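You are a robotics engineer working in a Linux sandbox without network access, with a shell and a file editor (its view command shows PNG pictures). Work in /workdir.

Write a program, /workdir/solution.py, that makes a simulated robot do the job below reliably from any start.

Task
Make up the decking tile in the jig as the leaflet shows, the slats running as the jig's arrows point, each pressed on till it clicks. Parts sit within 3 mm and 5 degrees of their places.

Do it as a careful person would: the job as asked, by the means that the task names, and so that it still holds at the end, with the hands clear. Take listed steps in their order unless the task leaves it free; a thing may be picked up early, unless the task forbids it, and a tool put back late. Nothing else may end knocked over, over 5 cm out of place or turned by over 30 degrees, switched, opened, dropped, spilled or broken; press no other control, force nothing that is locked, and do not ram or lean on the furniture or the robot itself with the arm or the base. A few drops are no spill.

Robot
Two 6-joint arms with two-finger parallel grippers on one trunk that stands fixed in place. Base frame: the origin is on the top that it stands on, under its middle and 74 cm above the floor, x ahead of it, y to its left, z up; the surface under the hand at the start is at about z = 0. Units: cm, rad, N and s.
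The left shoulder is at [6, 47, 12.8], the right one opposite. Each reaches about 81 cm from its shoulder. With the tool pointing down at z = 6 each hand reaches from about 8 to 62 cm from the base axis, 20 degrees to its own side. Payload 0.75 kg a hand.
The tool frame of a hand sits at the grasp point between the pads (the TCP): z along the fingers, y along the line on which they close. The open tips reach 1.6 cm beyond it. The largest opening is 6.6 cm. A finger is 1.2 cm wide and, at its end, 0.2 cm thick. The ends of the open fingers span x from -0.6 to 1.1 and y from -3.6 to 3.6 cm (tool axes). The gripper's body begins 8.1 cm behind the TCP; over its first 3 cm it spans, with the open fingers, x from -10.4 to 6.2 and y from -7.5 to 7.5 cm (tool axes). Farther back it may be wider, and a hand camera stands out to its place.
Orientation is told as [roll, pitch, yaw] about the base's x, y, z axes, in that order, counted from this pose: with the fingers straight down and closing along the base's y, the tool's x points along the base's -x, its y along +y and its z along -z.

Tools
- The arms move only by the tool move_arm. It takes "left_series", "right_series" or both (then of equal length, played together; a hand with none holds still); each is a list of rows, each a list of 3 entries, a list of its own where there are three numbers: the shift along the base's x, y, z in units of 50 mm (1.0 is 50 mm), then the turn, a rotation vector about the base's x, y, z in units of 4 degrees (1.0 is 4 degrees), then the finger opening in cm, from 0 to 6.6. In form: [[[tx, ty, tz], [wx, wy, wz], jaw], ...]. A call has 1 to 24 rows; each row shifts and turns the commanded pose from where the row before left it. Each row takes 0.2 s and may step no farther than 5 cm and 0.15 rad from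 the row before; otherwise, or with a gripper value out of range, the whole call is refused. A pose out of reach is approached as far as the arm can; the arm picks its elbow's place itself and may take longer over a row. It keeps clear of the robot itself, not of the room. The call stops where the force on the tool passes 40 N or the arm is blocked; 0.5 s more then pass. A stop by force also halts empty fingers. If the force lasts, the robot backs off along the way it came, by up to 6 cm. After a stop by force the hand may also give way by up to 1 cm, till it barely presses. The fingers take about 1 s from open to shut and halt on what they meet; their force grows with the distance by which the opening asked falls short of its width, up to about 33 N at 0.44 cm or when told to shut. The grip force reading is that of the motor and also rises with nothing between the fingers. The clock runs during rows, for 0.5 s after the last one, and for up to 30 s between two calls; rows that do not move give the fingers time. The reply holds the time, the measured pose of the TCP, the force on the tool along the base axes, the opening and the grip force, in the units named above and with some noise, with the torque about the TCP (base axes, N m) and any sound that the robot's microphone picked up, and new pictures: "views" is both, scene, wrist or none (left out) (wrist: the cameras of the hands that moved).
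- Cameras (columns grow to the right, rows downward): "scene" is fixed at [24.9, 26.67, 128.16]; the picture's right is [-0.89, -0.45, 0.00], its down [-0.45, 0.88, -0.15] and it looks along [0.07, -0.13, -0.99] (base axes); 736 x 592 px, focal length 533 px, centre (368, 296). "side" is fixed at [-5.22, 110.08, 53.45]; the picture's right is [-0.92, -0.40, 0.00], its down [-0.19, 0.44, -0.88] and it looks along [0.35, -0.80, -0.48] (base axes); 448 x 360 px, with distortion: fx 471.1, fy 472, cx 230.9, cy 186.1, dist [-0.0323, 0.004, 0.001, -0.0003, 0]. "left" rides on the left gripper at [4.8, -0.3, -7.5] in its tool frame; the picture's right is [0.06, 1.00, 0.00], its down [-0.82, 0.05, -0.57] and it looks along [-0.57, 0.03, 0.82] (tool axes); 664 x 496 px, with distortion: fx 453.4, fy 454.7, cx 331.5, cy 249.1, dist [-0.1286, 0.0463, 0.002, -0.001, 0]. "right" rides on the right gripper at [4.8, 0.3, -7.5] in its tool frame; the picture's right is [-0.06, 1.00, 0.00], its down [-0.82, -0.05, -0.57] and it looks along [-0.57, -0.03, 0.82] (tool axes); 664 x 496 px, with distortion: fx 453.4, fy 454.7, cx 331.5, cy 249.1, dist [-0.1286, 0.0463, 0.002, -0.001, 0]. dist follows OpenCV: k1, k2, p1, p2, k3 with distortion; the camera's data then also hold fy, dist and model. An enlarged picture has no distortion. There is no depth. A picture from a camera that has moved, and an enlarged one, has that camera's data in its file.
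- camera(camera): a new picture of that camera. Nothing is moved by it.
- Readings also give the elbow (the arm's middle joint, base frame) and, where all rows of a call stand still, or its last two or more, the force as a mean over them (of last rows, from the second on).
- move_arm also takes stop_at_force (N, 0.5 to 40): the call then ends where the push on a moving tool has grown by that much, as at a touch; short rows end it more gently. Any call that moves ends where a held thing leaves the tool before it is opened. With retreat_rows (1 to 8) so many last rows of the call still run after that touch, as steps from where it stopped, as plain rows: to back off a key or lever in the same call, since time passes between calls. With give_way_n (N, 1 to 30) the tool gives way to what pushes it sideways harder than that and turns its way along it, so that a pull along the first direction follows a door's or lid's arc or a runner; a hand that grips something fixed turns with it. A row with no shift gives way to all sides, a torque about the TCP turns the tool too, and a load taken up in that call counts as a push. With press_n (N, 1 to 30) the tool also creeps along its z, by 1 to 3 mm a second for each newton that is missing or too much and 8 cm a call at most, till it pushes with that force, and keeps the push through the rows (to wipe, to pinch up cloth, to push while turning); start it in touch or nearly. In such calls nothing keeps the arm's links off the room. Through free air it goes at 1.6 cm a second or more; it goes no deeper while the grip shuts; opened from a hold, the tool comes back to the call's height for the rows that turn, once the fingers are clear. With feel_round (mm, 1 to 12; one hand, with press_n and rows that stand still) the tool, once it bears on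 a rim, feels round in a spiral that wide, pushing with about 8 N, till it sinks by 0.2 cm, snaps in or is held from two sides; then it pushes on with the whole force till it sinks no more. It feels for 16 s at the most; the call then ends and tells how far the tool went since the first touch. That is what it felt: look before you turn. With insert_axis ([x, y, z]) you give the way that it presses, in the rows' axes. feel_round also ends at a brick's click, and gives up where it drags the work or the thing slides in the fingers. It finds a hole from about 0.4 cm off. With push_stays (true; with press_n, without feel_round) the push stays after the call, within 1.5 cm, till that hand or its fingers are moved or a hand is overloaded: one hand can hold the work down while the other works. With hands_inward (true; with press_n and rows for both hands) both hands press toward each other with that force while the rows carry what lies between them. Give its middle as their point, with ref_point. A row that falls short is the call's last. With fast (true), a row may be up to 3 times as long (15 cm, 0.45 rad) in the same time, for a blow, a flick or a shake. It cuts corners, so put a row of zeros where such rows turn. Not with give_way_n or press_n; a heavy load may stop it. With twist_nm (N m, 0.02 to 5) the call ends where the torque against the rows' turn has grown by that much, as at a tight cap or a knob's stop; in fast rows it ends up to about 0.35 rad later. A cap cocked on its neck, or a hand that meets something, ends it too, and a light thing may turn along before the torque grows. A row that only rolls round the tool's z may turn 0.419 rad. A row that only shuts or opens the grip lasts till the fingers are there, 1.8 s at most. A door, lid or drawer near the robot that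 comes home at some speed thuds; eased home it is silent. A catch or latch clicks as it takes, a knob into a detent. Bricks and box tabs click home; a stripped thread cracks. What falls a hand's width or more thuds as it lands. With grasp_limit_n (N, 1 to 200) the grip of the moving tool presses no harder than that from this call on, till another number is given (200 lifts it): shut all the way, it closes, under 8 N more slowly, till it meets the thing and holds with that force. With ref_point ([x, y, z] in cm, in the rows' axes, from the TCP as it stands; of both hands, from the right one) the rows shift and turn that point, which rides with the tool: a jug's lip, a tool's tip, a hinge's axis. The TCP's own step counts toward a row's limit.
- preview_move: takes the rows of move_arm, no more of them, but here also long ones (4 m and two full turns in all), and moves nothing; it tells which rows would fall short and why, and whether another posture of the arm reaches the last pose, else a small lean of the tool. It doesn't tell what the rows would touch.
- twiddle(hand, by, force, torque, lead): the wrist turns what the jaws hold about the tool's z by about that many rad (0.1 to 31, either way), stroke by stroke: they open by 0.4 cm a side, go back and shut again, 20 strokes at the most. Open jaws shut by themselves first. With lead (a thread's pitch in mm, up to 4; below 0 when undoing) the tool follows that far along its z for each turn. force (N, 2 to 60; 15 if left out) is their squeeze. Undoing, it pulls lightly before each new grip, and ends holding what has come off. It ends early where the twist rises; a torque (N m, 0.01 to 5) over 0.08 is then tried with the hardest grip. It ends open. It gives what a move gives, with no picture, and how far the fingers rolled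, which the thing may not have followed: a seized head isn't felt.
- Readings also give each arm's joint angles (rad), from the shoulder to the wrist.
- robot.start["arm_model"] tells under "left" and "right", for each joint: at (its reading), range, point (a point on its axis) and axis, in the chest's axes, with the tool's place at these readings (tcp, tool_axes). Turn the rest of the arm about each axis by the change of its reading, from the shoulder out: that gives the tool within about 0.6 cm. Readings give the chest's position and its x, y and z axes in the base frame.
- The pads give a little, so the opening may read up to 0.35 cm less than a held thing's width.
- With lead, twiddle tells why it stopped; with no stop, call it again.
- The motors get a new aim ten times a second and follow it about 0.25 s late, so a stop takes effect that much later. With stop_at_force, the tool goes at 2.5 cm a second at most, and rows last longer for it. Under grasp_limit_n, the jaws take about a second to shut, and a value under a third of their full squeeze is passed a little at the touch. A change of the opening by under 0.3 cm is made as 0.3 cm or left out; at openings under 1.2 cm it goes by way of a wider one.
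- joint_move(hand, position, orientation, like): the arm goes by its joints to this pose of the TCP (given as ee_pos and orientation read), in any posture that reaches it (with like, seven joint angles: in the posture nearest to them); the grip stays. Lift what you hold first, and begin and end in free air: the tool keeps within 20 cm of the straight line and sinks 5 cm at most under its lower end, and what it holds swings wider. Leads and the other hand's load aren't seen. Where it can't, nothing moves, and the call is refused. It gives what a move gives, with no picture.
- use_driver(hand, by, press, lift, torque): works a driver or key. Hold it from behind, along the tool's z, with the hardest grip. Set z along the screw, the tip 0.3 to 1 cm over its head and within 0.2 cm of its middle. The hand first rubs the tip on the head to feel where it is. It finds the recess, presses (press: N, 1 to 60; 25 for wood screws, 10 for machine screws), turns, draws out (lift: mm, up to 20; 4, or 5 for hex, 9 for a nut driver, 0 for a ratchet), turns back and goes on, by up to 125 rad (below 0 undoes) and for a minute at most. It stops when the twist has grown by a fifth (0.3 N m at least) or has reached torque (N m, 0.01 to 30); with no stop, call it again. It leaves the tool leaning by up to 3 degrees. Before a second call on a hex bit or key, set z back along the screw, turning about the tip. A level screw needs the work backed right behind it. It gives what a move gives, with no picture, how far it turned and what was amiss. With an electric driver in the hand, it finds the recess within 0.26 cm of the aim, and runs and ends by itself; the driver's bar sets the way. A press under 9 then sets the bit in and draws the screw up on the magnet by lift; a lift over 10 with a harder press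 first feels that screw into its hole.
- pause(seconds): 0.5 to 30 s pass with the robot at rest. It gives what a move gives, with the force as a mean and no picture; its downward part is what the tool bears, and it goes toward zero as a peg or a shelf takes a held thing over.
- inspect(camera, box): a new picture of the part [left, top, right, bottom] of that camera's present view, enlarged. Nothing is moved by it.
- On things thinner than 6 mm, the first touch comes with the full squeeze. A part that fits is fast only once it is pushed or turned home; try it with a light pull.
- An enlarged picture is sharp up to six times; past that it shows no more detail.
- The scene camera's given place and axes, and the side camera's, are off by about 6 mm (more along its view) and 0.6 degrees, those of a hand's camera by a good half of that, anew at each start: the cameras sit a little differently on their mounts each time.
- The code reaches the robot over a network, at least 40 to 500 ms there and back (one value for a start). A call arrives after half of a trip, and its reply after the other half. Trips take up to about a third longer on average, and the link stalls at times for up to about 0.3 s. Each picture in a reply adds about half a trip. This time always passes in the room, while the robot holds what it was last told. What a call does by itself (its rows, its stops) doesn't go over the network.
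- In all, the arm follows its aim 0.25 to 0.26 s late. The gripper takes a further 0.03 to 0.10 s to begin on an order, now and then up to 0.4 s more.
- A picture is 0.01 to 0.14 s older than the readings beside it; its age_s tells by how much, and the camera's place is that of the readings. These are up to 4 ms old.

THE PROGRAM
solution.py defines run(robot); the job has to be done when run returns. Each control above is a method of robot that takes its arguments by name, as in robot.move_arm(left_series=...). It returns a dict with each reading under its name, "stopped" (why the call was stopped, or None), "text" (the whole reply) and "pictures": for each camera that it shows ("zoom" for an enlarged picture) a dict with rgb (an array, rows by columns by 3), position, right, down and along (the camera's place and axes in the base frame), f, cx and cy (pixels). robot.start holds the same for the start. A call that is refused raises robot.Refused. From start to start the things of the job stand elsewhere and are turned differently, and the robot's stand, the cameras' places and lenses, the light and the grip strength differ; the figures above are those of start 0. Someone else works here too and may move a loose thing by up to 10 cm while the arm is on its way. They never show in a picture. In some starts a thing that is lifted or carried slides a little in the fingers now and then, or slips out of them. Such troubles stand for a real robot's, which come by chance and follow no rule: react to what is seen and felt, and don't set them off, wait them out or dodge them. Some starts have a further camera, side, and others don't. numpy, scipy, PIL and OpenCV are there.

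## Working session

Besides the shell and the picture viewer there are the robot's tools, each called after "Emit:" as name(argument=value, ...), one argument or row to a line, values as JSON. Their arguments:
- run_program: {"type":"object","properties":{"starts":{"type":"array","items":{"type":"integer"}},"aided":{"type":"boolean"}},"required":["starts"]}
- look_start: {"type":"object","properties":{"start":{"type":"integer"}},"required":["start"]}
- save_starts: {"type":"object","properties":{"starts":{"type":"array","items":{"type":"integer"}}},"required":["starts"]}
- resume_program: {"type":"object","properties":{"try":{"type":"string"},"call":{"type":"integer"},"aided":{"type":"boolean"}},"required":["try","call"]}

Start 0 reads:
time_s: 0.0
left_ee_pos: [32.33, 26.53, 27.37]
left_orientation: [0.01, 0.01, -0.002]
left_wrist_force: [0.0, -0.1, 0.5]
left_ft_torque: [-0.01, 0.01, 0.03]
left_grip_width: 6.61
left_finger_force: 0.0
left_joint angles: [0.661, -0.066, 0.0, 1.496, 0.0, 1.726, 0.658]
left_elbow: [9.1, 44.61, 43.12]
right_ee_pos: [27.52, -8.59, 27.62]
right_orientation: [-0.014, 0.007, 0.005]
right_wrist_force: [0.3, 0.2, 0.1]
right_ft_torque: [0.02, 0.03, -0.01]
right_grip_width: 6.61
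right_finger_force: 0.0
right_joint angles: [1.059, 0.337, 0.0, 0.948, 0.0, 1.871, 1.052]
right_elbow: [13.6, -33.41, 39.09]
chest position: [0.02, 0.01, 12.79]
chest axes: [[1.0, -0.0002, 0.0], [0.0002, 1.0, 0.0], [0.0, 0.0, 1.0]]
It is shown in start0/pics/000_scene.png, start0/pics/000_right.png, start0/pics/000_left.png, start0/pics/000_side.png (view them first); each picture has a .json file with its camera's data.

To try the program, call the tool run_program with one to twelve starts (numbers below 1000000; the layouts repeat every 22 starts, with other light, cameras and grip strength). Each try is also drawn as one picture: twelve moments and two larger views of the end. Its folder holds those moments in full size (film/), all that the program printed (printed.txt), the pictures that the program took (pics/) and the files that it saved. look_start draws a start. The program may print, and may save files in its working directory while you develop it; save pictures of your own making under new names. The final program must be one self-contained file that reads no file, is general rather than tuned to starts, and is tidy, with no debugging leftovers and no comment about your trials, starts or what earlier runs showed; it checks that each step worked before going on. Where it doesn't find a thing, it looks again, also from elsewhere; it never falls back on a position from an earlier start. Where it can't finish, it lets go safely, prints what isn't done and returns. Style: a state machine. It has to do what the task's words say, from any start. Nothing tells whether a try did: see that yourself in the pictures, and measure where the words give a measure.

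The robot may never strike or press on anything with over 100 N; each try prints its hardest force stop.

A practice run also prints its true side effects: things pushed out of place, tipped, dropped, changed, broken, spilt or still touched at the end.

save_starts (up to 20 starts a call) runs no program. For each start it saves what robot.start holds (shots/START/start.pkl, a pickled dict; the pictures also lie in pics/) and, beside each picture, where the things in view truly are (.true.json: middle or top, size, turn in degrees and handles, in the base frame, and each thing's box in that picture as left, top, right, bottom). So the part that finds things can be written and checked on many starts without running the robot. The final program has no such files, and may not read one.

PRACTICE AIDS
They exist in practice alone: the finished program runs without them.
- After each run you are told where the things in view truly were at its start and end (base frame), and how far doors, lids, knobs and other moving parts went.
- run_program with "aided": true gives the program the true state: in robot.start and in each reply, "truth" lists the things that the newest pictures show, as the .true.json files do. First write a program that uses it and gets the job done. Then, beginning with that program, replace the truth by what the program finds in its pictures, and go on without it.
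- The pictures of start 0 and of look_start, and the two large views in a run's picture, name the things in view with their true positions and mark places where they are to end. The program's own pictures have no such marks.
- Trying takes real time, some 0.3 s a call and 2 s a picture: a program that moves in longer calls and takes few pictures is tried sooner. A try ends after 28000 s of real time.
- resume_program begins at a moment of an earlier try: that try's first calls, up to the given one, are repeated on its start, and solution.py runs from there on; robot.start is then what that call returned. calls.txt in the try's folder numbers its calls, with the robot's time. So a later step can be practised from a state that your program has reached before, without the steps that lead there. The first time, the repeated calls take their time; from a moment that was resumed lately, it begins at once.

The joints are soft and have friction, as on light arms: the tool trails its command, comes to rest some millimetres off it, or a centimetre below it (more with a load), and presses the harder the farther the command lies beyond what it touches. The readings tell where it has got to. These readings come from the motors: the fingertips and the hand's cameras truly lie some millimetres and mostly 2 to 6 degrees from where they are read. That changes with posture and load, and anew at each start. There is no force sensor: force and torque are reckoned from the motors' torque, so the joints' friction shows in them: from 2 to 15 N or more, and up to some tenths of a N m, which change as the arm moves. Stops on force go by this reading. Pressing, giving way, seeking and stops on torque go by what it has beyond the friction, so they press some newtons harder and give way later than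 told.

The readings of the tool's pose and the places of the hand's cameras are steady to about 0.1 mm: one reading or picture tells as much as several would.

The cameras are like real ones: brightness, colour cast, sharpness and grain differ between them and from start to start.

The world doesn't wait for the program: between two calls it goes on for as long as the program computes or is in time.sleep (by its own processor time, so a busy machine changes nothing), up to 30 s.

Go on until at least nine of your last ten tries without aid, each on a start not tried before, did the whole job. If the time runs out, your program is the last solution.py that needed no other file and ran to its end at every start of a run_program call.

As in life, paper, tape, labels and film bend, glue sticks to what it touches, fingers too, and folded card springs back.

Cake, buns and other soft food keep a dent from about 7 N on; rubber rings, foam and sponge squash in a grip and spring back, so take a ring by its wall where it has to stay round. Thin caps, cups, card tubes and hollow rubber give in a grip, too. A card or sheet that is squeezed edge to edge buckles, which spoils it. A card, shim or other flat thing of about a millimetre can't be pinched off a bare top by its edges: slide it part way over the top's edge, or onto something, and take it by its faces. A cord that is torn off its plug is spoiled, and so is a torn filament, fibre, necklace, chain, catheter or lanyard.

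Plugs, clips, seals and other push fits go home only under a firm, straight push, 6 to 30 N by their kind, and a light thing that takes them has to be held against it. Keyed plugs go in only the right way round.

```bash
cd /workdir; ls -laR . | head -50; cat start0/pics/*.json; nproc; free -g; python3 -c "import cv2, numpy, scipy; print(cv2.__version__, numpy.__version__, scipy.__version__)"
```

```text
.:
total 16
drwxr-xr-x  4 agent agent 4096 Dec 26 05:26 .
drwxr-xr-x 22 root  root  4096 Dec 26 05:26 ..
drwxr-xr-x  2 agent agent 4096 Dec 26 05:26 pics
drwxr-xr-x  3 agent agent 4096 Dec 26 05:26 start0

./pics:
total 8
drwxr-xr-x 2 agent agent 4096 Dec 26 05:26 .
drwxr-xr-x 4 agent agent 4096 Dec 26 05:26 ..

./start0:
total 12
drwxr-xr-x 3 agent agent 4096 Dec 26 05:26 .
drwxr-xr-x 4 agent agent 4096 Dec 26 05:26 ..
drwxr-xr-x 2 agent agent 4096 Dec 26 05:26 pics

./start0/pics:
total 1800
drwxr-xr-x 2 agent agent   4096 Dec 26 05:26 .
drwxr-xr-x 3 agent agent   4096 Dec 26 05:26 ..
-rw-r--r-- 1 agent agent    271 Jan  1  1970 000_left.json
-rw-r--r-- 1 agent agent 474322 Jan  1  1970 000_left.png
-rw-r--r-- 1 agent agent    273 Jan  1  1970 000_right.json
-rw-r--r-- 1 agent agent 415118 Jan  1  1970 000_right.png
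-rw-r--r-- 1 agent agent    195 Jan  1  1970 000_scene.json
-rw-r--r-- 1 agent agent 666487 Jan  1  1970 000_scene.png
-rw-r--r-- 1 agent agent    271 Jan  1  1970 000_side.json
-rw-r--r-- 1 agent agent 256107 Jan  1  1970 000_side.png
{"position": [27.61, 26.09, 34.94], "right": [-0.0567, 0.9983, 0.0098], "down": [0.8231, 0.0412, 0.5664], "along": [0.565, 0.0401, -0.8241], "f": 453.4, "cx": 331.5, "cy": 249.1, "fy": 454.7, "dist": [-0.1286, 0.0463, 0.002, -0.001, 0], "model": "radial", "age_s": 0.114}{"position": [22.82, -8.42, 35.18], "right": [0.0541, 0.9985, -0.0143], "down": [0.821, -0.0363, 0.5697], "along": [0.5683, -0.0425, -0.8217], "f": 453.4, "cx": 331.5, "cy": 249.1, "fy": 454.7, "dist": [-0.1286, 0.0463, 0.002, -0.001, 0], "model": "radial", "age_s": 0.122}{"position": [24.9, 26.67, 128.16], "right": [-0.8912, -0.4536, 0.0], "down": [-0.4485, 0.881, -0.1507], "along": [0.0684, -0.1343, -0.9886], "f": 533.4, "cx": 368.0, "cy": 296.0, "age_s": 0.126}{"position": [-5.22, 110.08, 53.45], "right": [-0.918, -0.3966, 0.0], "down": [-0.191, 0.442, -0.8764], "along": [0.3476, -0.8046, -0.4815], "f": 471.1, "cx": 230.9, "cy": 186.1, "fy": 472.0, "dist": [-0.0323, 0.004, 0.001, -0.0003, 0], "model": "radial", "age_s": 0.126}2
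               total        used        free      shared  buff/cache   available
Mem:               3           0           3           0           0           3
Swap:              0           0           0
4.12.0 2.3.5 1.16.1
```

View /workdir/start0/pics/000_scene.png

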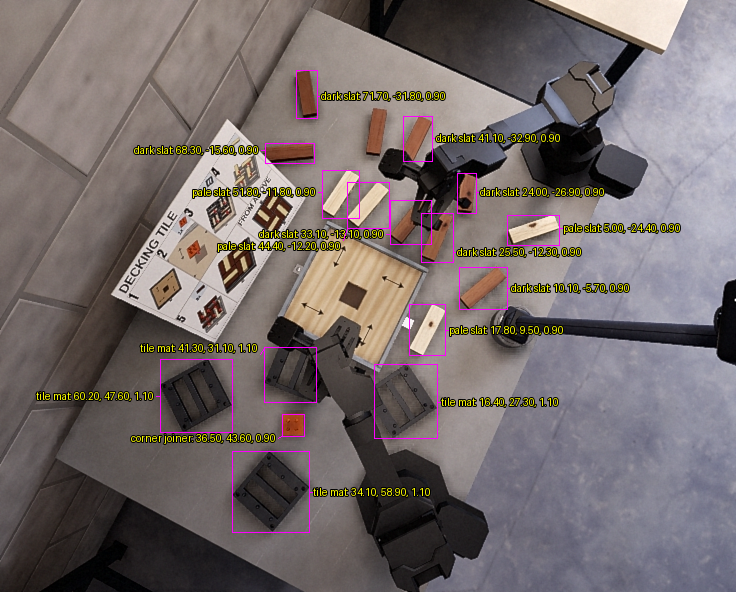

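View /workdir/start0/pics/000_right.png

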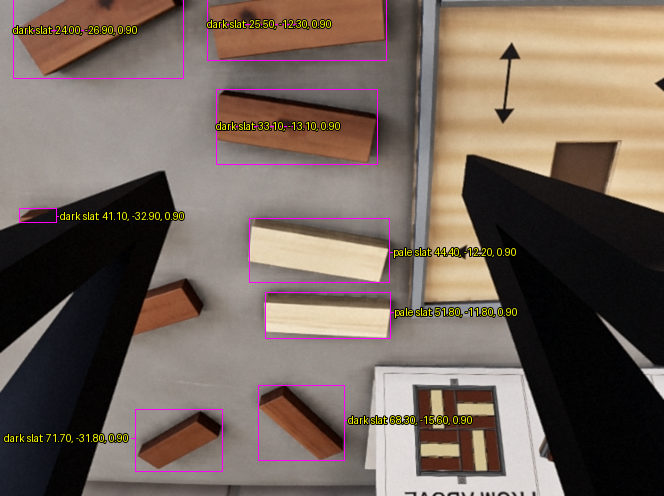

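View /workdir/start0/pics/000_left.png

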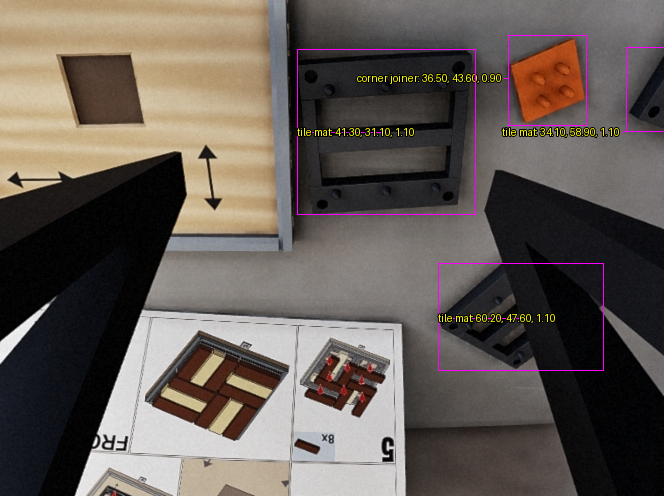

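View /workdir/start0/pics/000_side.png

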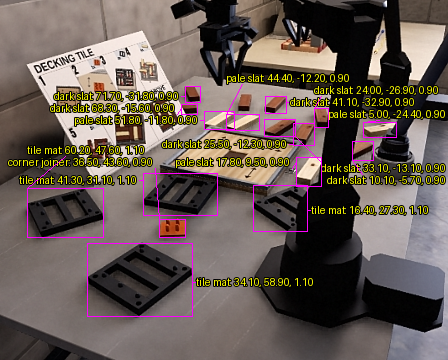

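Emit:
save_starts(
  starts=[0,1,2,3,4,5,6,7,8,9,10,11,12,13,14,15,16,17,18,19],
)

```text
shots/0: start.pkl, pics/000_scene.true.json, pics/000_right.true.json, pics/000_left.true.json, pics/000_side.true.json
shots/1: start.pkl, pics/000_scene.true.json, pics/000_right.true.json, pics/000_left.true.json, pics/000_side.true.json
shots/2: start.pkl, pics/000_scene.true.json, pics/000_right.true.json, pics/000_left.true.json, pics/000_side.true.json
shots/3: start.pkl, pics/000_scene.true.json, pics/000_right.true.json, pics/000_left.true.json, pics/000_side.true.json
shots/4: start.pkl, pics/000_scene.true.json, pics/000_right.true.json, pics/000_left.true.json, pics/000_side.true.json
shots/5: start.pkl, pics/000_scene.true.json, pics/000_right.true.json, pics/000_left.true.json, pics/000_side.true.json
shots/6: start.pkl, pics/000_scene.true.json, pics/000_right.true.json, pics/000_left.true.json, pics/000_side.true.json
shots/7: start.pkl, pics/000_scene.true.json, pics/000_right.true.json, pics/000_left.true.json, pics/000_side.true.json
shots/8: start.pkl, pics/000_scene.true.json, pics/000_right.true.json, pics/000_left.true.json, pics/000_side.true.json
shots/9: start.pkl, pics/000_scene.true.json, pics/000_right.true.json, pics/000_left.true.json, pics/000_side.true.json
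shots/10: start.pkl, pics/000_scene.true.json, pics/000_right.true.json, pics/000_left.true.json, pics/000_side.true.json
shots/11: start.pkl, pics/000_scene.true.json, pics/000_right.true.json, pics/000_left.true.json, pics/000_side.true.json
shots/12: start.pkl, pics/000_scene.true.json, pics/000_right.true.json, pics/000_left.true.json, pics/000_side.true.json
shots/13: start.pkl, pics/000_scene.true.json, pics/000_right.true.json, pics/000_left.true.json, pics/000_side.true.json
shots/14: start.pkl, pics/000_scene.true.json, pics/000_right.true.json, pics/000_left.true.json, pics/000_side.true.json
shots/15: start.pkl, pics/000_scene.true.json, pics/000_right.true.json, pics/000_left.true.json, pics/000_side.true.json
shots/16: start.pkl, pics/000_scene.true.json, pics/000_right.true.json, pics/000_left.true.json, pics/000_side.true.json
shots/17: start.pkl, pics/000_scene.true.json, pics/000_right.true.json, pics/000_left.true.json, pics/000_side.true.json
shots/18: start.pkl, pics/000_scene.true.json, pics/000_right.true.json, pics/000_left.true.json, pics/000_side.true.json
shots/19: start.pkl, pics/000_scene.true.json, pics/000_right.true.json, pics/000_left.true.json, pics/000_side.true.json
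```

```bash
cd /workdir; cat > solution.py <<'E'
import numpy as np
from PIL import Image
def run(robot):
    s=robot.start
    for k,v in s.items():
        if k!='pictures': print(k, v)
    print(dir(robot))
    for name,cam,box in [('a','scene',[100,110,340,350]),('b','scene',[120,200,240,320]),('c','scene',[180,120,300,240]),('d','scene',[180,200,300,320]),('e','scene',[260,210,440,390]),('f','side',[20,40,180,190]),('g','left',[280,30,490,230]),('h','left',[490,20,610,140]),('i','right',[390,360,530,496])]:
        r=robot.inspect(camera=cam,box=box)
        print(name,{k:(v if k!='rgb' else v.shape) for k,v in r['pictures']['zoom'].items()})
        print(r['text'])
        Image.fromarray(r['pictures']['zoom']['rgb']).save('z_%s.png'%name)
E
```

```text
(no output)
```

Emit:
run_program(
  starts=[0],
  aided=true,
)

```text
start 0: the program ran to its end; ended at 7 s after 9 calls; force stops 0; side effects: none; picture: runs/002_start0/film.png
truly, at the start (base frame, cm): corner joiner middle [36.5, 43.6, 0.9], turned -63.0 degrees; tile mat middle [34.1, 58.9, 1.1], turned 76.0 degrees; tile mat middle [16.4, 27.3, 1.1], turned -120.0 degrees; tile mat middle [41.3, 31.1, 1.1], turned 5.0 degrees; tile mat middle [60.2, 47.6, 1.1], turned 56.0 degrees; dark slat middle [25.5, -12.3, 0.9], turned -87.0 degrees; pale slat middle [5.0, -24.4, 0.9], turned -135.0 degrees; dark slat middle [41.1, -32.9, 0.9], turned 91.0 degrees; dark slat middle [68.3, -15.6, 0.9], turned 32.0 degrees; pale slat middle [51.8, -11.8, 0.9], turned -96.0 degrees; dark slat middle [24.0, -26.9, 0.9], turned -71.0 degrees; dark slat middle [33.1, -13.1, 0.9], turned 78.0 degrees; pale slat middle [44.4, -12.2, 0.9], turned -103.0 degrees; dark slat middle [10.1,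 -5.7, 0.9], turned 66.0 degrees; dark slat middle [71.7, -31.8, 0.9], turned -54.0 degrees; pale slat middle [17.8, 9.5, 0.9], turned 88.0 degrees
truly, at the end (base frame, cm): corner joiner middle [36.5, 43.6, 0.9], turned -63.0 degrees; tile mat middle [34.1, 58.9, 1.1], turned 76.0 degrees; tile mat middle [16.4, 27.3, 1.1], turned -120.0 degrees; tile mat middle [41.3, 31.1, 1.1], turned 5.0 degrees; tile mat middle [60.2, 47.6, 1.1], turned 56.0 degrees; dark slat middle [25.5, -12.3, 0.9], turned -87.0 degrees; pale slat middle [5.0, -24.4, 0.9], turned -135.0 degrees; dark slat middle [41.1, -32.9, 0.9], turned 91.0 degrees; dark slat middle [68.3, -15.6, 0.9], turned 32.0 degrees; pale slat middle [51.8, -11.8, 0.9], turned -96.0 degrees; dark slat middle [24.0, -26.9, 0.9], turned -71.0 degrees; dark slat middle [33.1, -13.1, 0.9], turned 78.0 degrees; pale slat middle [44.4, -12.2, 0.9], turned -103.0 degrees; dark slat middle [10.1, -5.7, 0.9], turned 66.0 degrees; dark slat middle [71.7, -31.8, 0.9], turned -54.0 degrees; pale slat middle [17.8, 9.5, 0.9], turned 88.0 degrees
1, 'rgb': (592, 736, 3)}
2.47 times; it has an f, cx and cy of its own
b {'position': array([ 24.9 ,  26.67, 128.16]), 'right': array([-0.8912, -0.4536,  0.    ]), 'down': array([-0.4485,  0.881 , -0.1507]), 'along': array([ 0.0684, -0.1343, -0.9886]), 'f': 2631.7, 'cx': 1295.5, 'cy': 473.6, 'age_s': 0.105, 'rgb': (592, 736, 3)}
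4.93 times; it has an f, cx and cy of its own
c {'position': array([ 24.9 ,  26.67, 128.16]), 'right': array([-0.8912, -0.4536,  0.    ]), 'down': array([-0.4485,  0.881 , -0.1507]), 'along': array([ 0.0684, -0.1343, -0.9886]), 'f': 2631.7, 'cx': 999.5, 'cy': 868.3, 'age_s': 0.103, 'rgb': (592, 736, 3)}
4.93 times; it has an f, cx and cy of its own
d {'position': array([ 24.9 ,  26.67, 128.16]), 'right': array([-0.8912, -0.4536,  0.    ]), 'down': array([-0.4485,  0.881 , -0.1507]), 'along': array([ 0.0684, -0.1343, -0.9886]), 'f': 2631.7, 'cx': 999.5, 'cy': 473.6, 'age_s': 0.102, 'rgb': (592, 736, 3)}
4.93 times; it has an f, cx and cy of its own
e {'position': array([ 24.9 ,  26.67, 128.16]), 'right': array([-0.8912, -0.4536,  0.    ]), 'down': array([-0.4485,  0.881 , -0.1507]), 'along': array([ 0.0684, -0.1343, -0.9886]), 'f': 1754.4, 'cx': 427.2, 'cy': 282.8, 'age_s': 0.103, 'rgb': (592, 736, 3)}
3.29 times; it has an f, cx and cy of its own
f {'position': array([ -5.22, 110.08,  53.45]), 'right': array([-0.918 , -0.3966,  0.    ]), 'down': array([-0.191 ,  0.442 , -0.8764]), 'along': array([ 0.3476, -0.8046, -0.4815]), 'f': 1116.3, 'cx': 536.5, 'cy': 349.1, 'age_s': 0.108, 'rgb': (358, 448, 3)}
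2.37 times; it has an f, cx and cy of its own
g {'position': array([27.6 , 26.1 , 34.92]), 'right': array([-0.0569,  0.9983,  0.0098]), 'down': array([0.823 , 0.0414, 0.5665]), 'along': array([ 0.5651,  0.0403, -0.824 ]), 'f': 1073.6, 'cx': 197.7, 'cy': 543.1, 'age_s': 0.114, 'rgb': (498, 664, 3)}
2.37 times; it has an f, cx and cy of its own
h {'position': array([27.6 , 26.1 , 34.91]), 'right': array([-0.0569,  0.9983,  0.0098]), 'down': array([0.823 , 0.0414, 0.5665]), 'along': array([ 0.5651,  0.0402, -0.824 ]), 'f': 1666.0, 'cx': -519.4, 'cy': 908.3, 'age_s': 0.112, 'rgb': (498, 664, 3)}
3.67 times; it has an f, cx and cy of its own
i {'position': array([22.82, -8.41, 35.19]), 'right': array([ 0.0539,  0.9985, -0.0149]), 'down': array([ 0.8204, -0.0357,  0.5706]), 'along': array([ 0.5692, -0.043 , -0.821 ]), 'f': 1521.3, 'cx': -120.1, 'cy': -374.2, 'age_s': 0.108, 'rgb': (498, 664, 3)}
3.36 times; it has an f, cx and cy of its own
```

```bash
cd /workdir; ls -R runs | head -50; cat runs/002_start0/printed.txt | cut -c1-2500 | head -60; cat shots/0/pics/000_scene.true.json
```

```text
runs:
002_start0

runs/002_start0:
calls.txt
film
film.png
pics
printed.txt
solution.py
z_a.png
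z_b.png
z_c.png
z_d.png
z_e.png
z_f.png
z_g.png
z_h.png
z_i.png

runs/002_start0/film:
00_0s.png
01_0s.png
02_0s.png
03_5s.png
04_5s.png
05_5s.png
06_5s.png
07_5s.png
08_5s.png
09_7s.png
10_7s.png
11_7s.png

runs/002_start0/pics:
000_left.json
000_left.png
000_right.json
000_right.png
000_scene.json
000_scene.png
000_side.json
000_side.png
001_zoom.json
001_zoom.png
002_zoom.json
002_zoom.png
003_zoom.json
003_zoom.png
004_zoom.json
stopped None
text time_s: 0.0
left_ee_pos: [32.33, 26.53, 27.37]
left_orientation: [0.01, 0.01, -0.002]
left_wrist_force: [0.0, -0.1, 0.5]
left_ft_torque: [-0.01, 0.01, 0.03]
left_grip_width: 6.61
left_finger_force: 0.0
left_joint angles: [0.661, -0.066, 0.0, 1.496, 0.0, 1.726, 0.658]
left_elbow: [9.1, 44.61, 43.12]
right_ee_pos: [27.52, -8.59, 27.62]
right_orientation: [-0.014, 0.007, 0.005]
right_wrist_force: [0.3, 0.2, 0.1]
right_ft_torque: [0.02, 0.03, -0.01]
right_grip_width: 6.61
right_finger_force: 0.0
right_joint angles: [1.059, 0.337, 0.0, 0.948, 0.0, 1.871, 1.052]
right_elbow: [13.6, -33.41, 39.09]
chest position: [0.02, 0.01, 12.79]
chest axes: [[1.0, -0.0002, 0.0], [0.0002, 1.0, 0.0], [0.0, 0.0, 1.0]]
time_s 0.0
left_ee_pos [32.33, 26.53, 27.37]
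left_orientation [0.01, 0.01, -0.002]
left_wrist_force [0.0, -0.1, 0.5]
left_ft_torque [-0.01, 0.01, 0.03]
left_grip_width 6.61
left_finger_force 0.0
left_joint angles [0.661, -0.066, 0.0, 1.496, 0.0, 1.726, 0.658]
left_elbow [9.1, 44.61, 43.12]
right_ee_pos [27.52, -8.59, 27.62]
right_orientation [-0.014, 0.007, 0.005]
right_wrist_force [0.3, 0.2, 0.1]
right_ft_torque [0.02, 0.03, -0.01]
right_grip_width 6.61
right_finger_force 0.0
right_joint angles [1.059, 0.337, 0.0, 0.948, 0.0, 1.871, 1.052]
right_elbow [13.6, -33.41, 39.09]
chest position [0.02, 0.01, 12.79]
chest axes [[1.0, -0.0002, 0.0], [0.0002, 1.0, 0.0], [0.0, 0.0, 1.0]]
truth [{'name': 'corner joiner', 'centre': [36.5, 43.6, 0.9], 'size': [5.0, 5.0, 1.8], 'yaw': -63.0, 'tilt': 0, 'foot_top_z': [0.0, 1.8]}, {'name': 'tile mat', 'centre': [34.1, 58.9, 1.1], 'size': [12.4, 12.4, 2.2], 'yaw': 76.0, 'tilt': 0, 'foot_top_z': [0.0, 2.2]}, {'name': 'tile mat', 'centre': [16.4, 27.3, 1.1], 'size': [12.4, 12.4, 2.2], 'yaw': -120.0, 'tilt': 0, 'foot_top_z': [0.0, 2.2]}, {'name': 'tile mat', 'centre': [41.3, 31.1, 1.1], 'size': [12.4, 12.4, 2.2], 'yaw': 5.0, 'tilt': 0, 'foot_top_z': [0.0, 2.2]}, {'name': 'tile mat', 'centre': [60.2, 47.6, 1.1], 'size': [12.4, 12.4, 2.2], 'yaw': 56.0, 'tilt': 0, 'foot_top_z': [0.0, 2.2]}, {'name': 'dark slat', 'centre': [25.5, -12.3, 0.9], 'size': [12.0, 3.6, 1.8], 'yaw': -87.0, 'tilt': 0, 'foot_top_z': [0.0, 1.8]}, {'name': 'pale slat', 'centre': [5.0, -24.4, 0.9], 'size': [12.0, 3.6, 1.8], 'yaw': -135.0, 'tilt': 0, 'foot_top_z': [0.0, 1.8]}, {'name': 'dark slat', 'centre': [41.1, -32.9, 0.9], 'size': [12.0, 3.6, 1.8], 'yaw': 91.0, 'tilt': 0, 'foot_top_z': [0.0, 1.8]}, {'name': 'dark slat', 'centre': [68.3, -15.6, 0.9], 'size': [12.0, 3.6, 1.8], 'yaw': 32.0, 'tilt': 0, 'foot_top_z': [0.0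, 1.8]}, {'name': 'pale slat', 'centre': [51.8, -11.8, 0.9], 'size': [12.0, 3.6, 1.8], 'yaw': -96.0, 'tilt': 0, 'foot_top_z': [0.0, 1.8]}, {'name': 'dark slat', 'centre': [24.0, -26.9, 0.9], 'size': [12.0, 3.6, 1.8], 'yaw': -71.0, 'tilt': 0, 'foot_top_z': [0.0, 1.8]}, {'name': 'dark slat', 'centre': [33.1, -13.1, 0.9], 'size': [12.0, 3.6, 1.8], 'yaw': 78.0, 'tilt': 0, 'foot_top_z': [0.0, 1.8]}, {'name': 'pale slat', 'centre': [44.4, -12.2, 0.9], 'size': [12.0, 3.6, 1.8], 'yaw': -103.0, 'tilt': 0, 'foot_top_z': [0.0, 1.8]}, {'name': 'dark slat', 'centre': [10.1, -5.7, 0.9], 'size': [12.0, 3.6, 1.8], 'yaw': 66.0, 'tilt': 0, 'foot_top_z': [0.0, 1.8]}, {'name': 'dark slat', 'centre': [71.7, -31.8, 0.9], 'size': [12.0, 3.6, 1.8], 'yaw': -54.0, 'tilt': 0, 'foot_top_z': [0.0, 1.8]}, {'name': 'pale slat', 'centre': [17.8, 9.5, 0.9], 'size': [12.0, 3.6, 1.8], 'yaw': 88.0, 'tilt': 0, 'foot_top_z': [0.0, 1.8]}]
arm_model {'left': {'at': [0.66131, -0.06667, 0.0, 1.49645, -0.00052, 1.727, 0.65816], 'range': [[-3.05433, 3.05433], [-1.81514, 1.22173], [0.0, 0.0], [0.03491, 3.10669], [-3.05433, 3.05433], [-1.8326, 2.19911], [-3.05433, 3.05433]], 'point': [[6.0, 47.0, -4.8], [6.0, 47.0, 0.0], [6.0, 47.0, 0.0], [9.11, 44.58, 30.33], [24.74, 32.42, 33.15], [32.55, 26.34, 34.55], [32.43, 26.44, 24.08]], 'axis': [[0.0, 0.0, -1.0], [0.6142, 0.7892, 0.0], [0.0, 0.0, 0.0], [0.6142, 0.7892, 0.0], [-0.7813, 0.6081, -0.1407], [0.6141, 0.7892, 0.0006], [0.0115, -0.0097, 0.9999]], 'slides': [False, False, False, False, False, False, False], 'tcp': [32.33, 26.53, 14.58], 'tool_axes': [[-0.9999, 0.0022, 0.0107], [0.0023, 1.0, 0.0097], [-0.0107, 0.0097, -0.9999]]}, 'right': {'at': [1.05994, 0.33755, 0.0, 0.94789, 0.0, 1.87169, 1.05296], 'range': [[-3.05433, 3.05433], [-1.81514, 1.22173], [0.0, 0.0], [0.03491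, 3.10669], [-3.05433, 3.05433], [-1.8326, 2.19911], [-3.05433, 3.05433]], 'point': [[6.0, -47.0, -4.8], [6.0, -47.0, 0.0], [6.0, -47.0, 0.0], [13.61, -33.43, 26.34], [22.99, -16.69, 31.97], [27.68, -8.32, 34.78], [27.6, -8.46, 24.31]], 'axis': [[0.0, 0.0, 1.0], [-0.8723, 0.489, 0.0], [0.0, 0.0, 0.0], [-0.8723, 0.489, 0.0], [0.4692, 0.8371, 0.2814], [-0.8723, 0.4889, 0.0], [-0.0077, -0.0136, -0.9999]], 'slides': [False, False, False, False, False, False, False], 'tcp': [27.54, -8.59, 14.81], 'tool_axes': [[-1.0, -0.0062, 0.0069], [-0.0063, 0.9999, -0.0135], [-0.0069, -0.0136, -0.9999]]}}
['Refused', '__class__', '__delattr__', '__dict__', '__dir__', '__doc__', '__eq__', '__firstlineno__', '__format__', '__ge__', '__getattr__', '__getattribute__', '__getstate__', '__gt__', '__hash__', '__init__', '__init_subclass__', '__le__', '__lt__', '__module__', '__ne__', '__new__', '__reduce__', '__reduce_ex__', '__repr__', '__setattr__', '__sizeof__', '__static_attributes__', '__str__', '__subclasshook__', '__weakref__', '_answer', '_n', 'start']
a {'position': array([ 24.9 ,  26.67, 128.16]), 'right': array([-0.8912, -0.4536,  0.    ]), 'down': array([-0.4485,  0.881 , -0.1507]), 'along': array([ 0.0684, -0.1343, -0.9886]), 'f': 1315.8, 'cx': 733.1, 'cy': 458.8, 'age_s': 0.1, 'rgb': (592, 736, 3)}
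2.47 times; it has an f, cx and cy of its own
b {'position': array([ 24.9 ,  26.67, 128.16]), 'right': array([-0.8912, -0.4536,  0.    ]), 'down': array([-0.4485,  0.881 , -0.1507]), 'along': array([ 0.0684, -0.1343, -0.9886]), 'f': 2631.7, 'cx': 1295.5, 'cy': 473.6, 'age_s': 0.105, 'rgb': (592, 736, 3)}
4.93 times; it has an f, cx and cy of its own
c {'position': array([ 24.9 ,  26.67, 128.16]), 'right': array([-0.8912, -0.4536,  0.    ]), 'down': array([-0.4485,  0.881 , -0.1507]), 'along': array([ 0.0684, -0.1343, -0.9886]), 'f': 2631.7, 'cx': 999.5, 'cy': 868.3, 'age_s': 0.103, 'rgb': (592, 736, 3)}
4.93 times; it has an f, cx and cy of its own
d {'position': array([ 24.9 ,  26.67, 128.16]), 'right': array([-0.8912, -0.4536,  0.    ]), 'down': array([-0.4485,  0.881 , -0.1507]), 'along': array([ 0.0684, -0.1343, -0.9886]), 'f': 2631.7, 'cx': 999.5, 'cy': 473.6, 'age_s': 0.102, 'rgb': (592, 736, 3)}
4.93 times; it has an f, cx and cy of its own
e {'position': array([ 24.9 ,  26.67, 128.16]), 'right': array([-0.8912, -0.4536,  0.    ]), 'down': array([-0.4485,  0.881 , -0.1507]), 'along': array([ 0.0684, -0.1343, -0.9886]), 'f': 1754.4, 'cx': 427.2, 'cy': 282.8, 'age_s': 0.103, 'rgb': (592, 736, 3)}
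3.29 times; it has an f, cx and cy of its own
f {'position': array([ -5.22, 110.08,  53.45]), 'right': array([-0.918 , -0.3966,  0.    ]), 'down': array([-0.191 ,  0.442 , -0.8764]), 'along': array([ 0.3476, -0.8046, -0.4815]), 'f': 1116.3, 'cx': 536.5, 'cy': 349.1, 'age_s': 0.108, 'rgb': (358, 448, 3)}
2.37 times; it has an f, cx and cy of its own
g {'position': array([27.6 , 26.1 , 34.92]), 'right': array([-0.0569,  0.9983,  0.0098]), 'down': array([0.823 , 0.0414, 0.5665]), 'along': array([ 0.5651,  0.0403, -0.824 ]), 'f': 1073.6, 'cx': 197.7, 'cy': 543.1, 'age_s': 0.114, 'rgb': (498, 664, 3)}
2.37 times; it has an f, cx and cy of its own
h {'position': array([27.6 , 26.1 , 34.91]), 'right': array([-0.0569,  0.9983,  0.0098]), 'down': array([0.823 , 0.0414, 0.5665]), 'along': array([ 0.5651,  0.0402, -0.824 ]), 'f': 1666.0, 'cx': -519.4, 'cy': 908.3, 'age_s': 0.112, 'rgb': (498, 664, 3)}
3.67 times; it has an f, cx and cy of its own
i {'position': array([22.82, -8.41, 35.19]), 'right': array([ 0.0539,  0.9985, -0.0149]), 'down': array([ 0.8204, -0.0357,  0.5706]), 'along': array([ 0.5692, -0.043 , -0.821 ]), 'f': 1521.3, 'cx': -120.1, 'cy': -374.2, 'age_s': 0.108, 'rgb': (498, 664, 3)}
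3.36 times; it has an f, cx and cy of its own
{"time_s": 0.0, "things": [{"name": "corner joiner", "centre": [36.5, 43.6, 0.9], "size": [5.0, 5.0, 1.8], "yaw": -63.0, "tilt": 0, "foot_top_z": [0.0, 1.8], "box": [282, 414, 304, 436]}, {"name": "tile mat", "centre": [34.1, 58.9, 1.1], "size": [12.4, 12.4, 2.2], "yaw": 76.0, "tilt": 0, "foot_top_z": [0.0, 2.2], "box": [232, 451, 309, 532]}, {"name": "tile mat", "centre": [16.4, 27.3, 1.1], "size": [12.4, 12.4, 2.2], "yaw": -120.0, "tilt": 0, "foot_top_z": [0.0, 2.2], "box": [374, 364, 437, 438]}, {"name": "tile mat", "centre": [41.3, 31.1, 1.1], "size": [12.4, 12.4, 2.2], "yaw": 5.0, "tilt": 0, "foot_top_z": [0.0, 2.2], "box": [264, 347, 316, 402]}, {"name": "tile mat", "centre": [60.2, 47.6, 1.1], "size": [12.4, 12.4, 2.2], "yaw": 56.0, "tilt": 0, "foot_top_z": [0.0, 2.2], "box": [160, 359, 232, 432]}, {"name": "dark slat", "centre": [25.5, -12.3, 0.9], "size": [12.0, 3.6, 1.8], "yaw": -87.0, "tilt": 0, "foot_top_z": [0.0, 1.8], "box": [421, 213, 453, 262]}, {"name": "pale slat", "centre": [5.0, -24.4, 0.9], "size": [12.0, 3.6, 1.8], "yaw": -135.0, "tilt": 0, "foot_top_z": [0.0, 1.8], "box": [507, 215, 559, 245]}, {"name": "dark slat", "centre": [41.1, -32.9, 0.9], "size": [12.0, 3.6, 1.8], "yaw": 91.0, "tilt": 0, "foot_top_z": [0.0, 1.8], "box": [403, 116, 432, 161]}, {"name": "dark slat", "centre": [68.3, -15.6, 0.9], "size": [12.0, 3.6, 1.8], "yaw": 32.0, "tilt": 0, "foot_top_z": [0.0, 1.8], "box": [265, 143, 314, 163]}, {"name": "pale slat", "centre": [51.8, -11.8, 0.9], "size": [12.0, 3.6, 1.8], "yaw": -96.0, "tilt": 0, "foot_top_z": [0.0, 1.8], "box": [322, 170, 359, 218]}, {"name": "dark slat", "centre": [24.0, -26.9, 0.9], "size": [12.0, 3.6, 1.8], "yaw": -71.0, "tilt": 0, "foot_top_z": [0.0, 1.8], "box": [457, 173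, 476, 213]}, {"name": "dark slat", "centre": [33.1, -13.1, 0.9], "size": [12.0, 3.6, 1.8], "yaw": 78.0, "tilt": 0, "foot_top_z": [0.0, 1.8], "box": [390, 200, 431, 244]}, {"name": "pale slat", "centre": [44.4, -12.2, 0.9], "size": [12.0, 3.6, 1.8], "yaw": -103.0, "tilt": 0, "foot_top_z": [0.0, 1.8], "box": [347, 182, 389, 228]}, {"name": "dark slat", "centre": [10.1, -5.7, 0.9], "size": [12.0, 3.6, 1.8], "yaw": 66.0, "tilt": 0, "foot_top_z": [0.0, 1.8], "box": [459, 267, 507, 309]}, {"name": "dark slat", "centre": [71.7, -31.8, 0.9], "size": [12.0, 3.6, 1.8], "yaw": -54.0, "tilt": 0, "foot_top_z": [0.0, 1.8], "box": [296, 70, 317, 118]}, {"name": "pale slat", "centre": [17.8, 9.5, 0.9], "size": [12.0, 3.6, 1.8], "yaw": 88.0, "tilt": 0, "foot_top_z": [0.0, 1.8], "box": [409, 304, 445, 355]}]}
```

View /workdir/runs/002_start0/z_a.png

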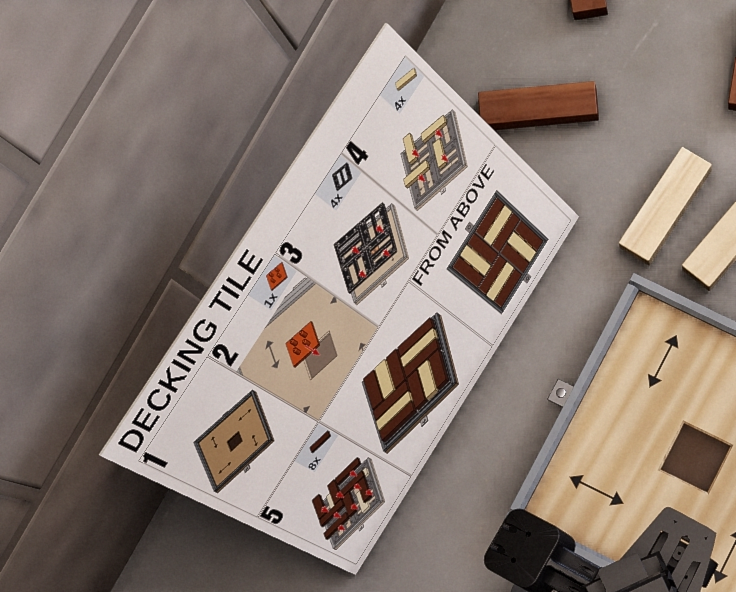

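View /workdir/runs/002_start0/z_b.png

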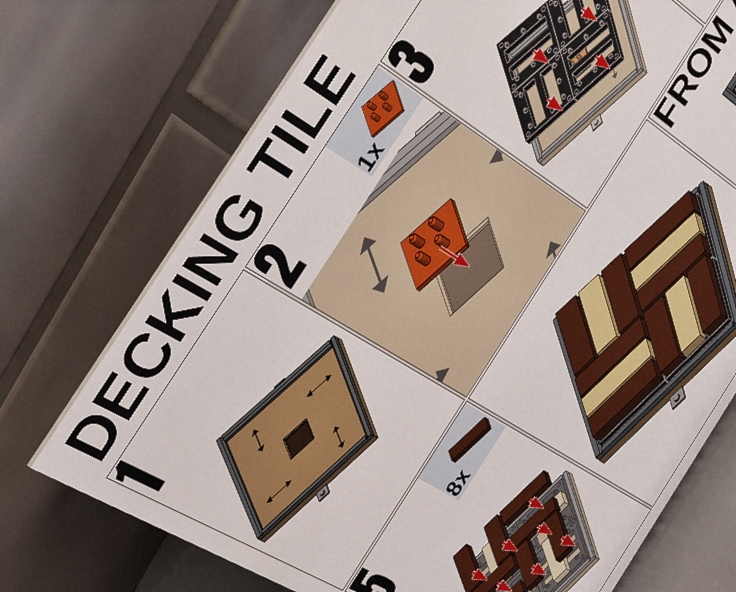

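View /workdir/runs/002_start0/z_c.png

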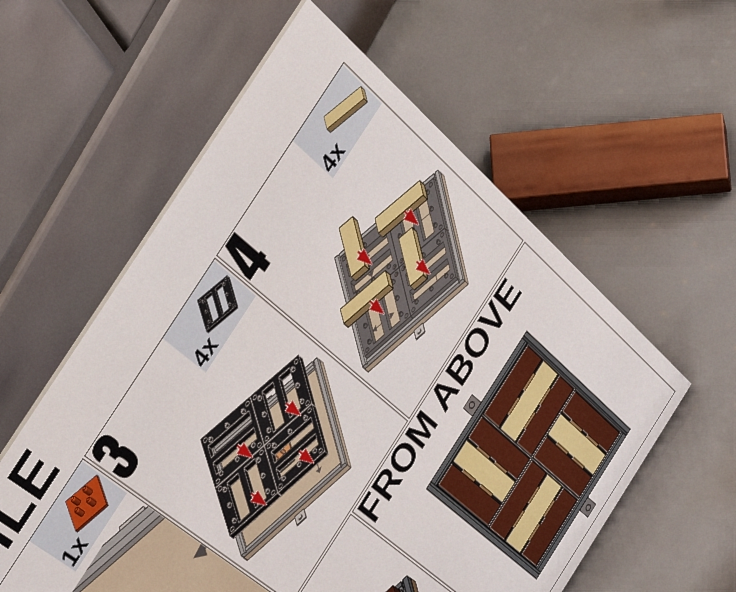

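View /workdir/runs/002_start0/z_e.png

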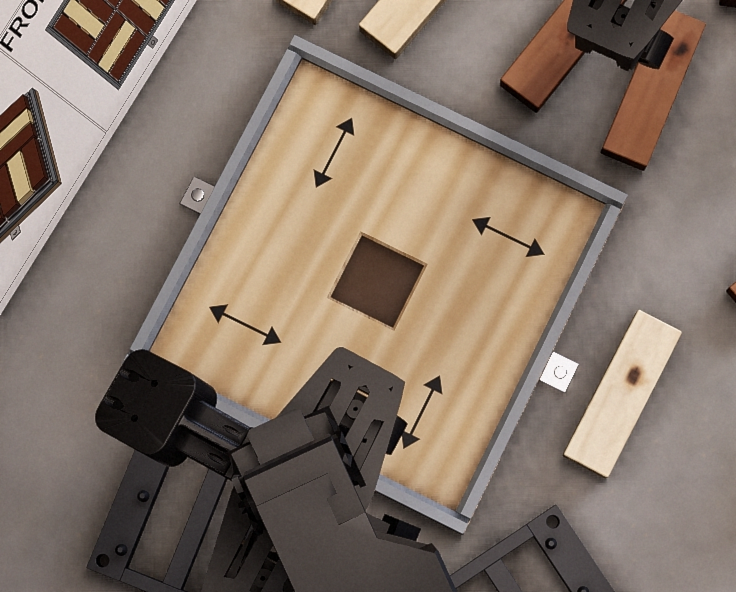

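View /workdir/runs/002_start0/z_g.png

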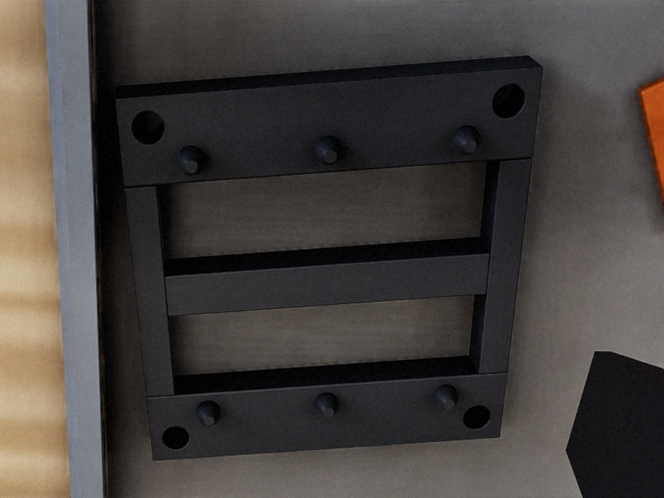

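View /workdir/runs/002_start0/z_h.png

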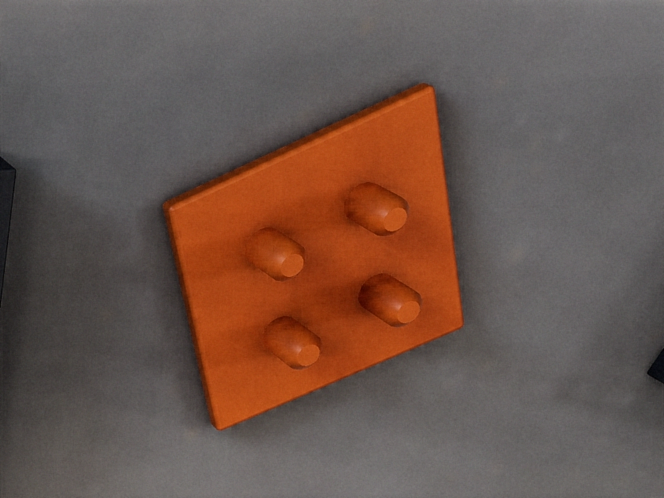

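View /workdir/runs/002_start0/film.png

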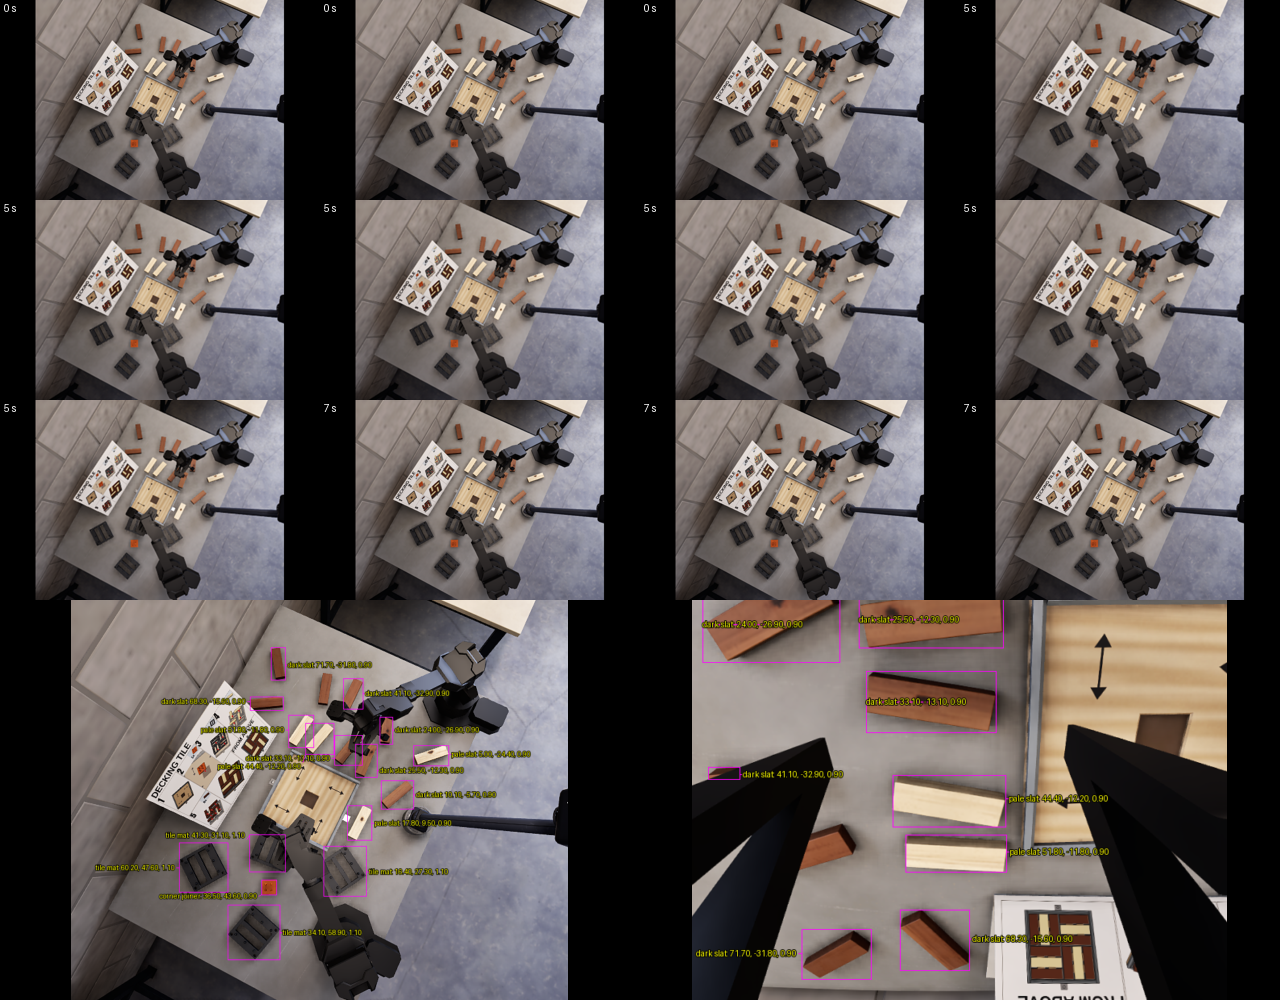

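Emit:
save_starts(
  starts=[22,23,24,25,26,27,28,29,30,31,32,33,34,35,36,37,38,39,40,41],
)

```text
shots/22: start.pkl, pics/000_scene.true.json, pics/000_right.true.json, pics/000_left.true.json, pics/000_side.true.json
shots/23: start.pkl, pics/000_scene.true.json, pics/000_right.true.json, pics/000_left.true.json, pics/000_side.true.json
shots/24: start.pkl, pics/000_scene.true.json, pics/000_right.true.json, pics/000_left.true.json, pics/000_side.true.json
shots/25: start.pkl, pics/000_scene.true.json, pics/000_right.true.json, pics/000_left.true.json, pics/000_side.true.json
shots/26: start.pkl, pics/000_scene.true.json, pics/000_right.true.json, pics/000_left.true.json, pics/000_side.true.json
shots/27: start.pkl, pics/000_scene.true.json, pics/000_right.true.json, pics/000_left.true.json, pics/000_side.true.json
shots/28: start.pkl, pics/000_scene.true.json, pics/000_right.true.json, pics/000_left.true.json, pics/000_side.true.json
shots/29: start.pkl, pics/000_scene.true.json, pics/000_right.true.json, pics/000_left.true.json, pics/000_side.true.json
shots/30: start.pkl, pics/000_scene.true.json, pics/000_right.true.json, pics/000_left.true.json, pics/000_side.true.json
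shots/31: start.pkl, pics/000_scene.true.json, pics/000_right.true.json, pics/000_left.true.json, pics/000_side.true.json
shots/32: start.pkl, pics/000_scene.true.json, pics/000_right.true.json, pics/000_left.true.json, pics/000_side.true.json
shots/33: start.pkl, pics/000_scene.true.json, pics/000_right.true.json, pics/000_left.true.json, pics/000_side.true.json
shots/34: start.pkl, pics/000_scene.true.json, pics/000_right.true.json, pics/000_left.true.json, pics/000_side.true.json
shots/35: start.pkl, pics/000_scene.true.json, pics/000_right.true.json, pics/000_left.true.json, pics/000_side.true.json
shots/36: start.pkl, pics/000_scene.true.json, pics/000_right.true.json, pics/000_left.true.json, pics/000_side.true.json
shots/37: start.pkl, pics/000_scene.true.json, pics/000_right.true.json, pics/000_left.true.json, pics/000_side.true.json
shots/38: start.pkl, pics/000_scene.true.json, pics/000_right.true.json, pics/000_left.true.json, pics/000_side.true.json
shots/39: start.pkl, pics/000_scene.true.json, pics/000_right.true.json, pics/000_left.true.json, pics/000_side.true.json
shots/40: start.pkl, pics/000_scene.true.json, pics/000_right.true.json, pics/000_left.true.json, pics/000_side.true.json
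shots/41: start.pkl, pics/000_scene.true.json, pics/000_right.true.json, pics/000_left.true.json, pics/000_side.true.json
```

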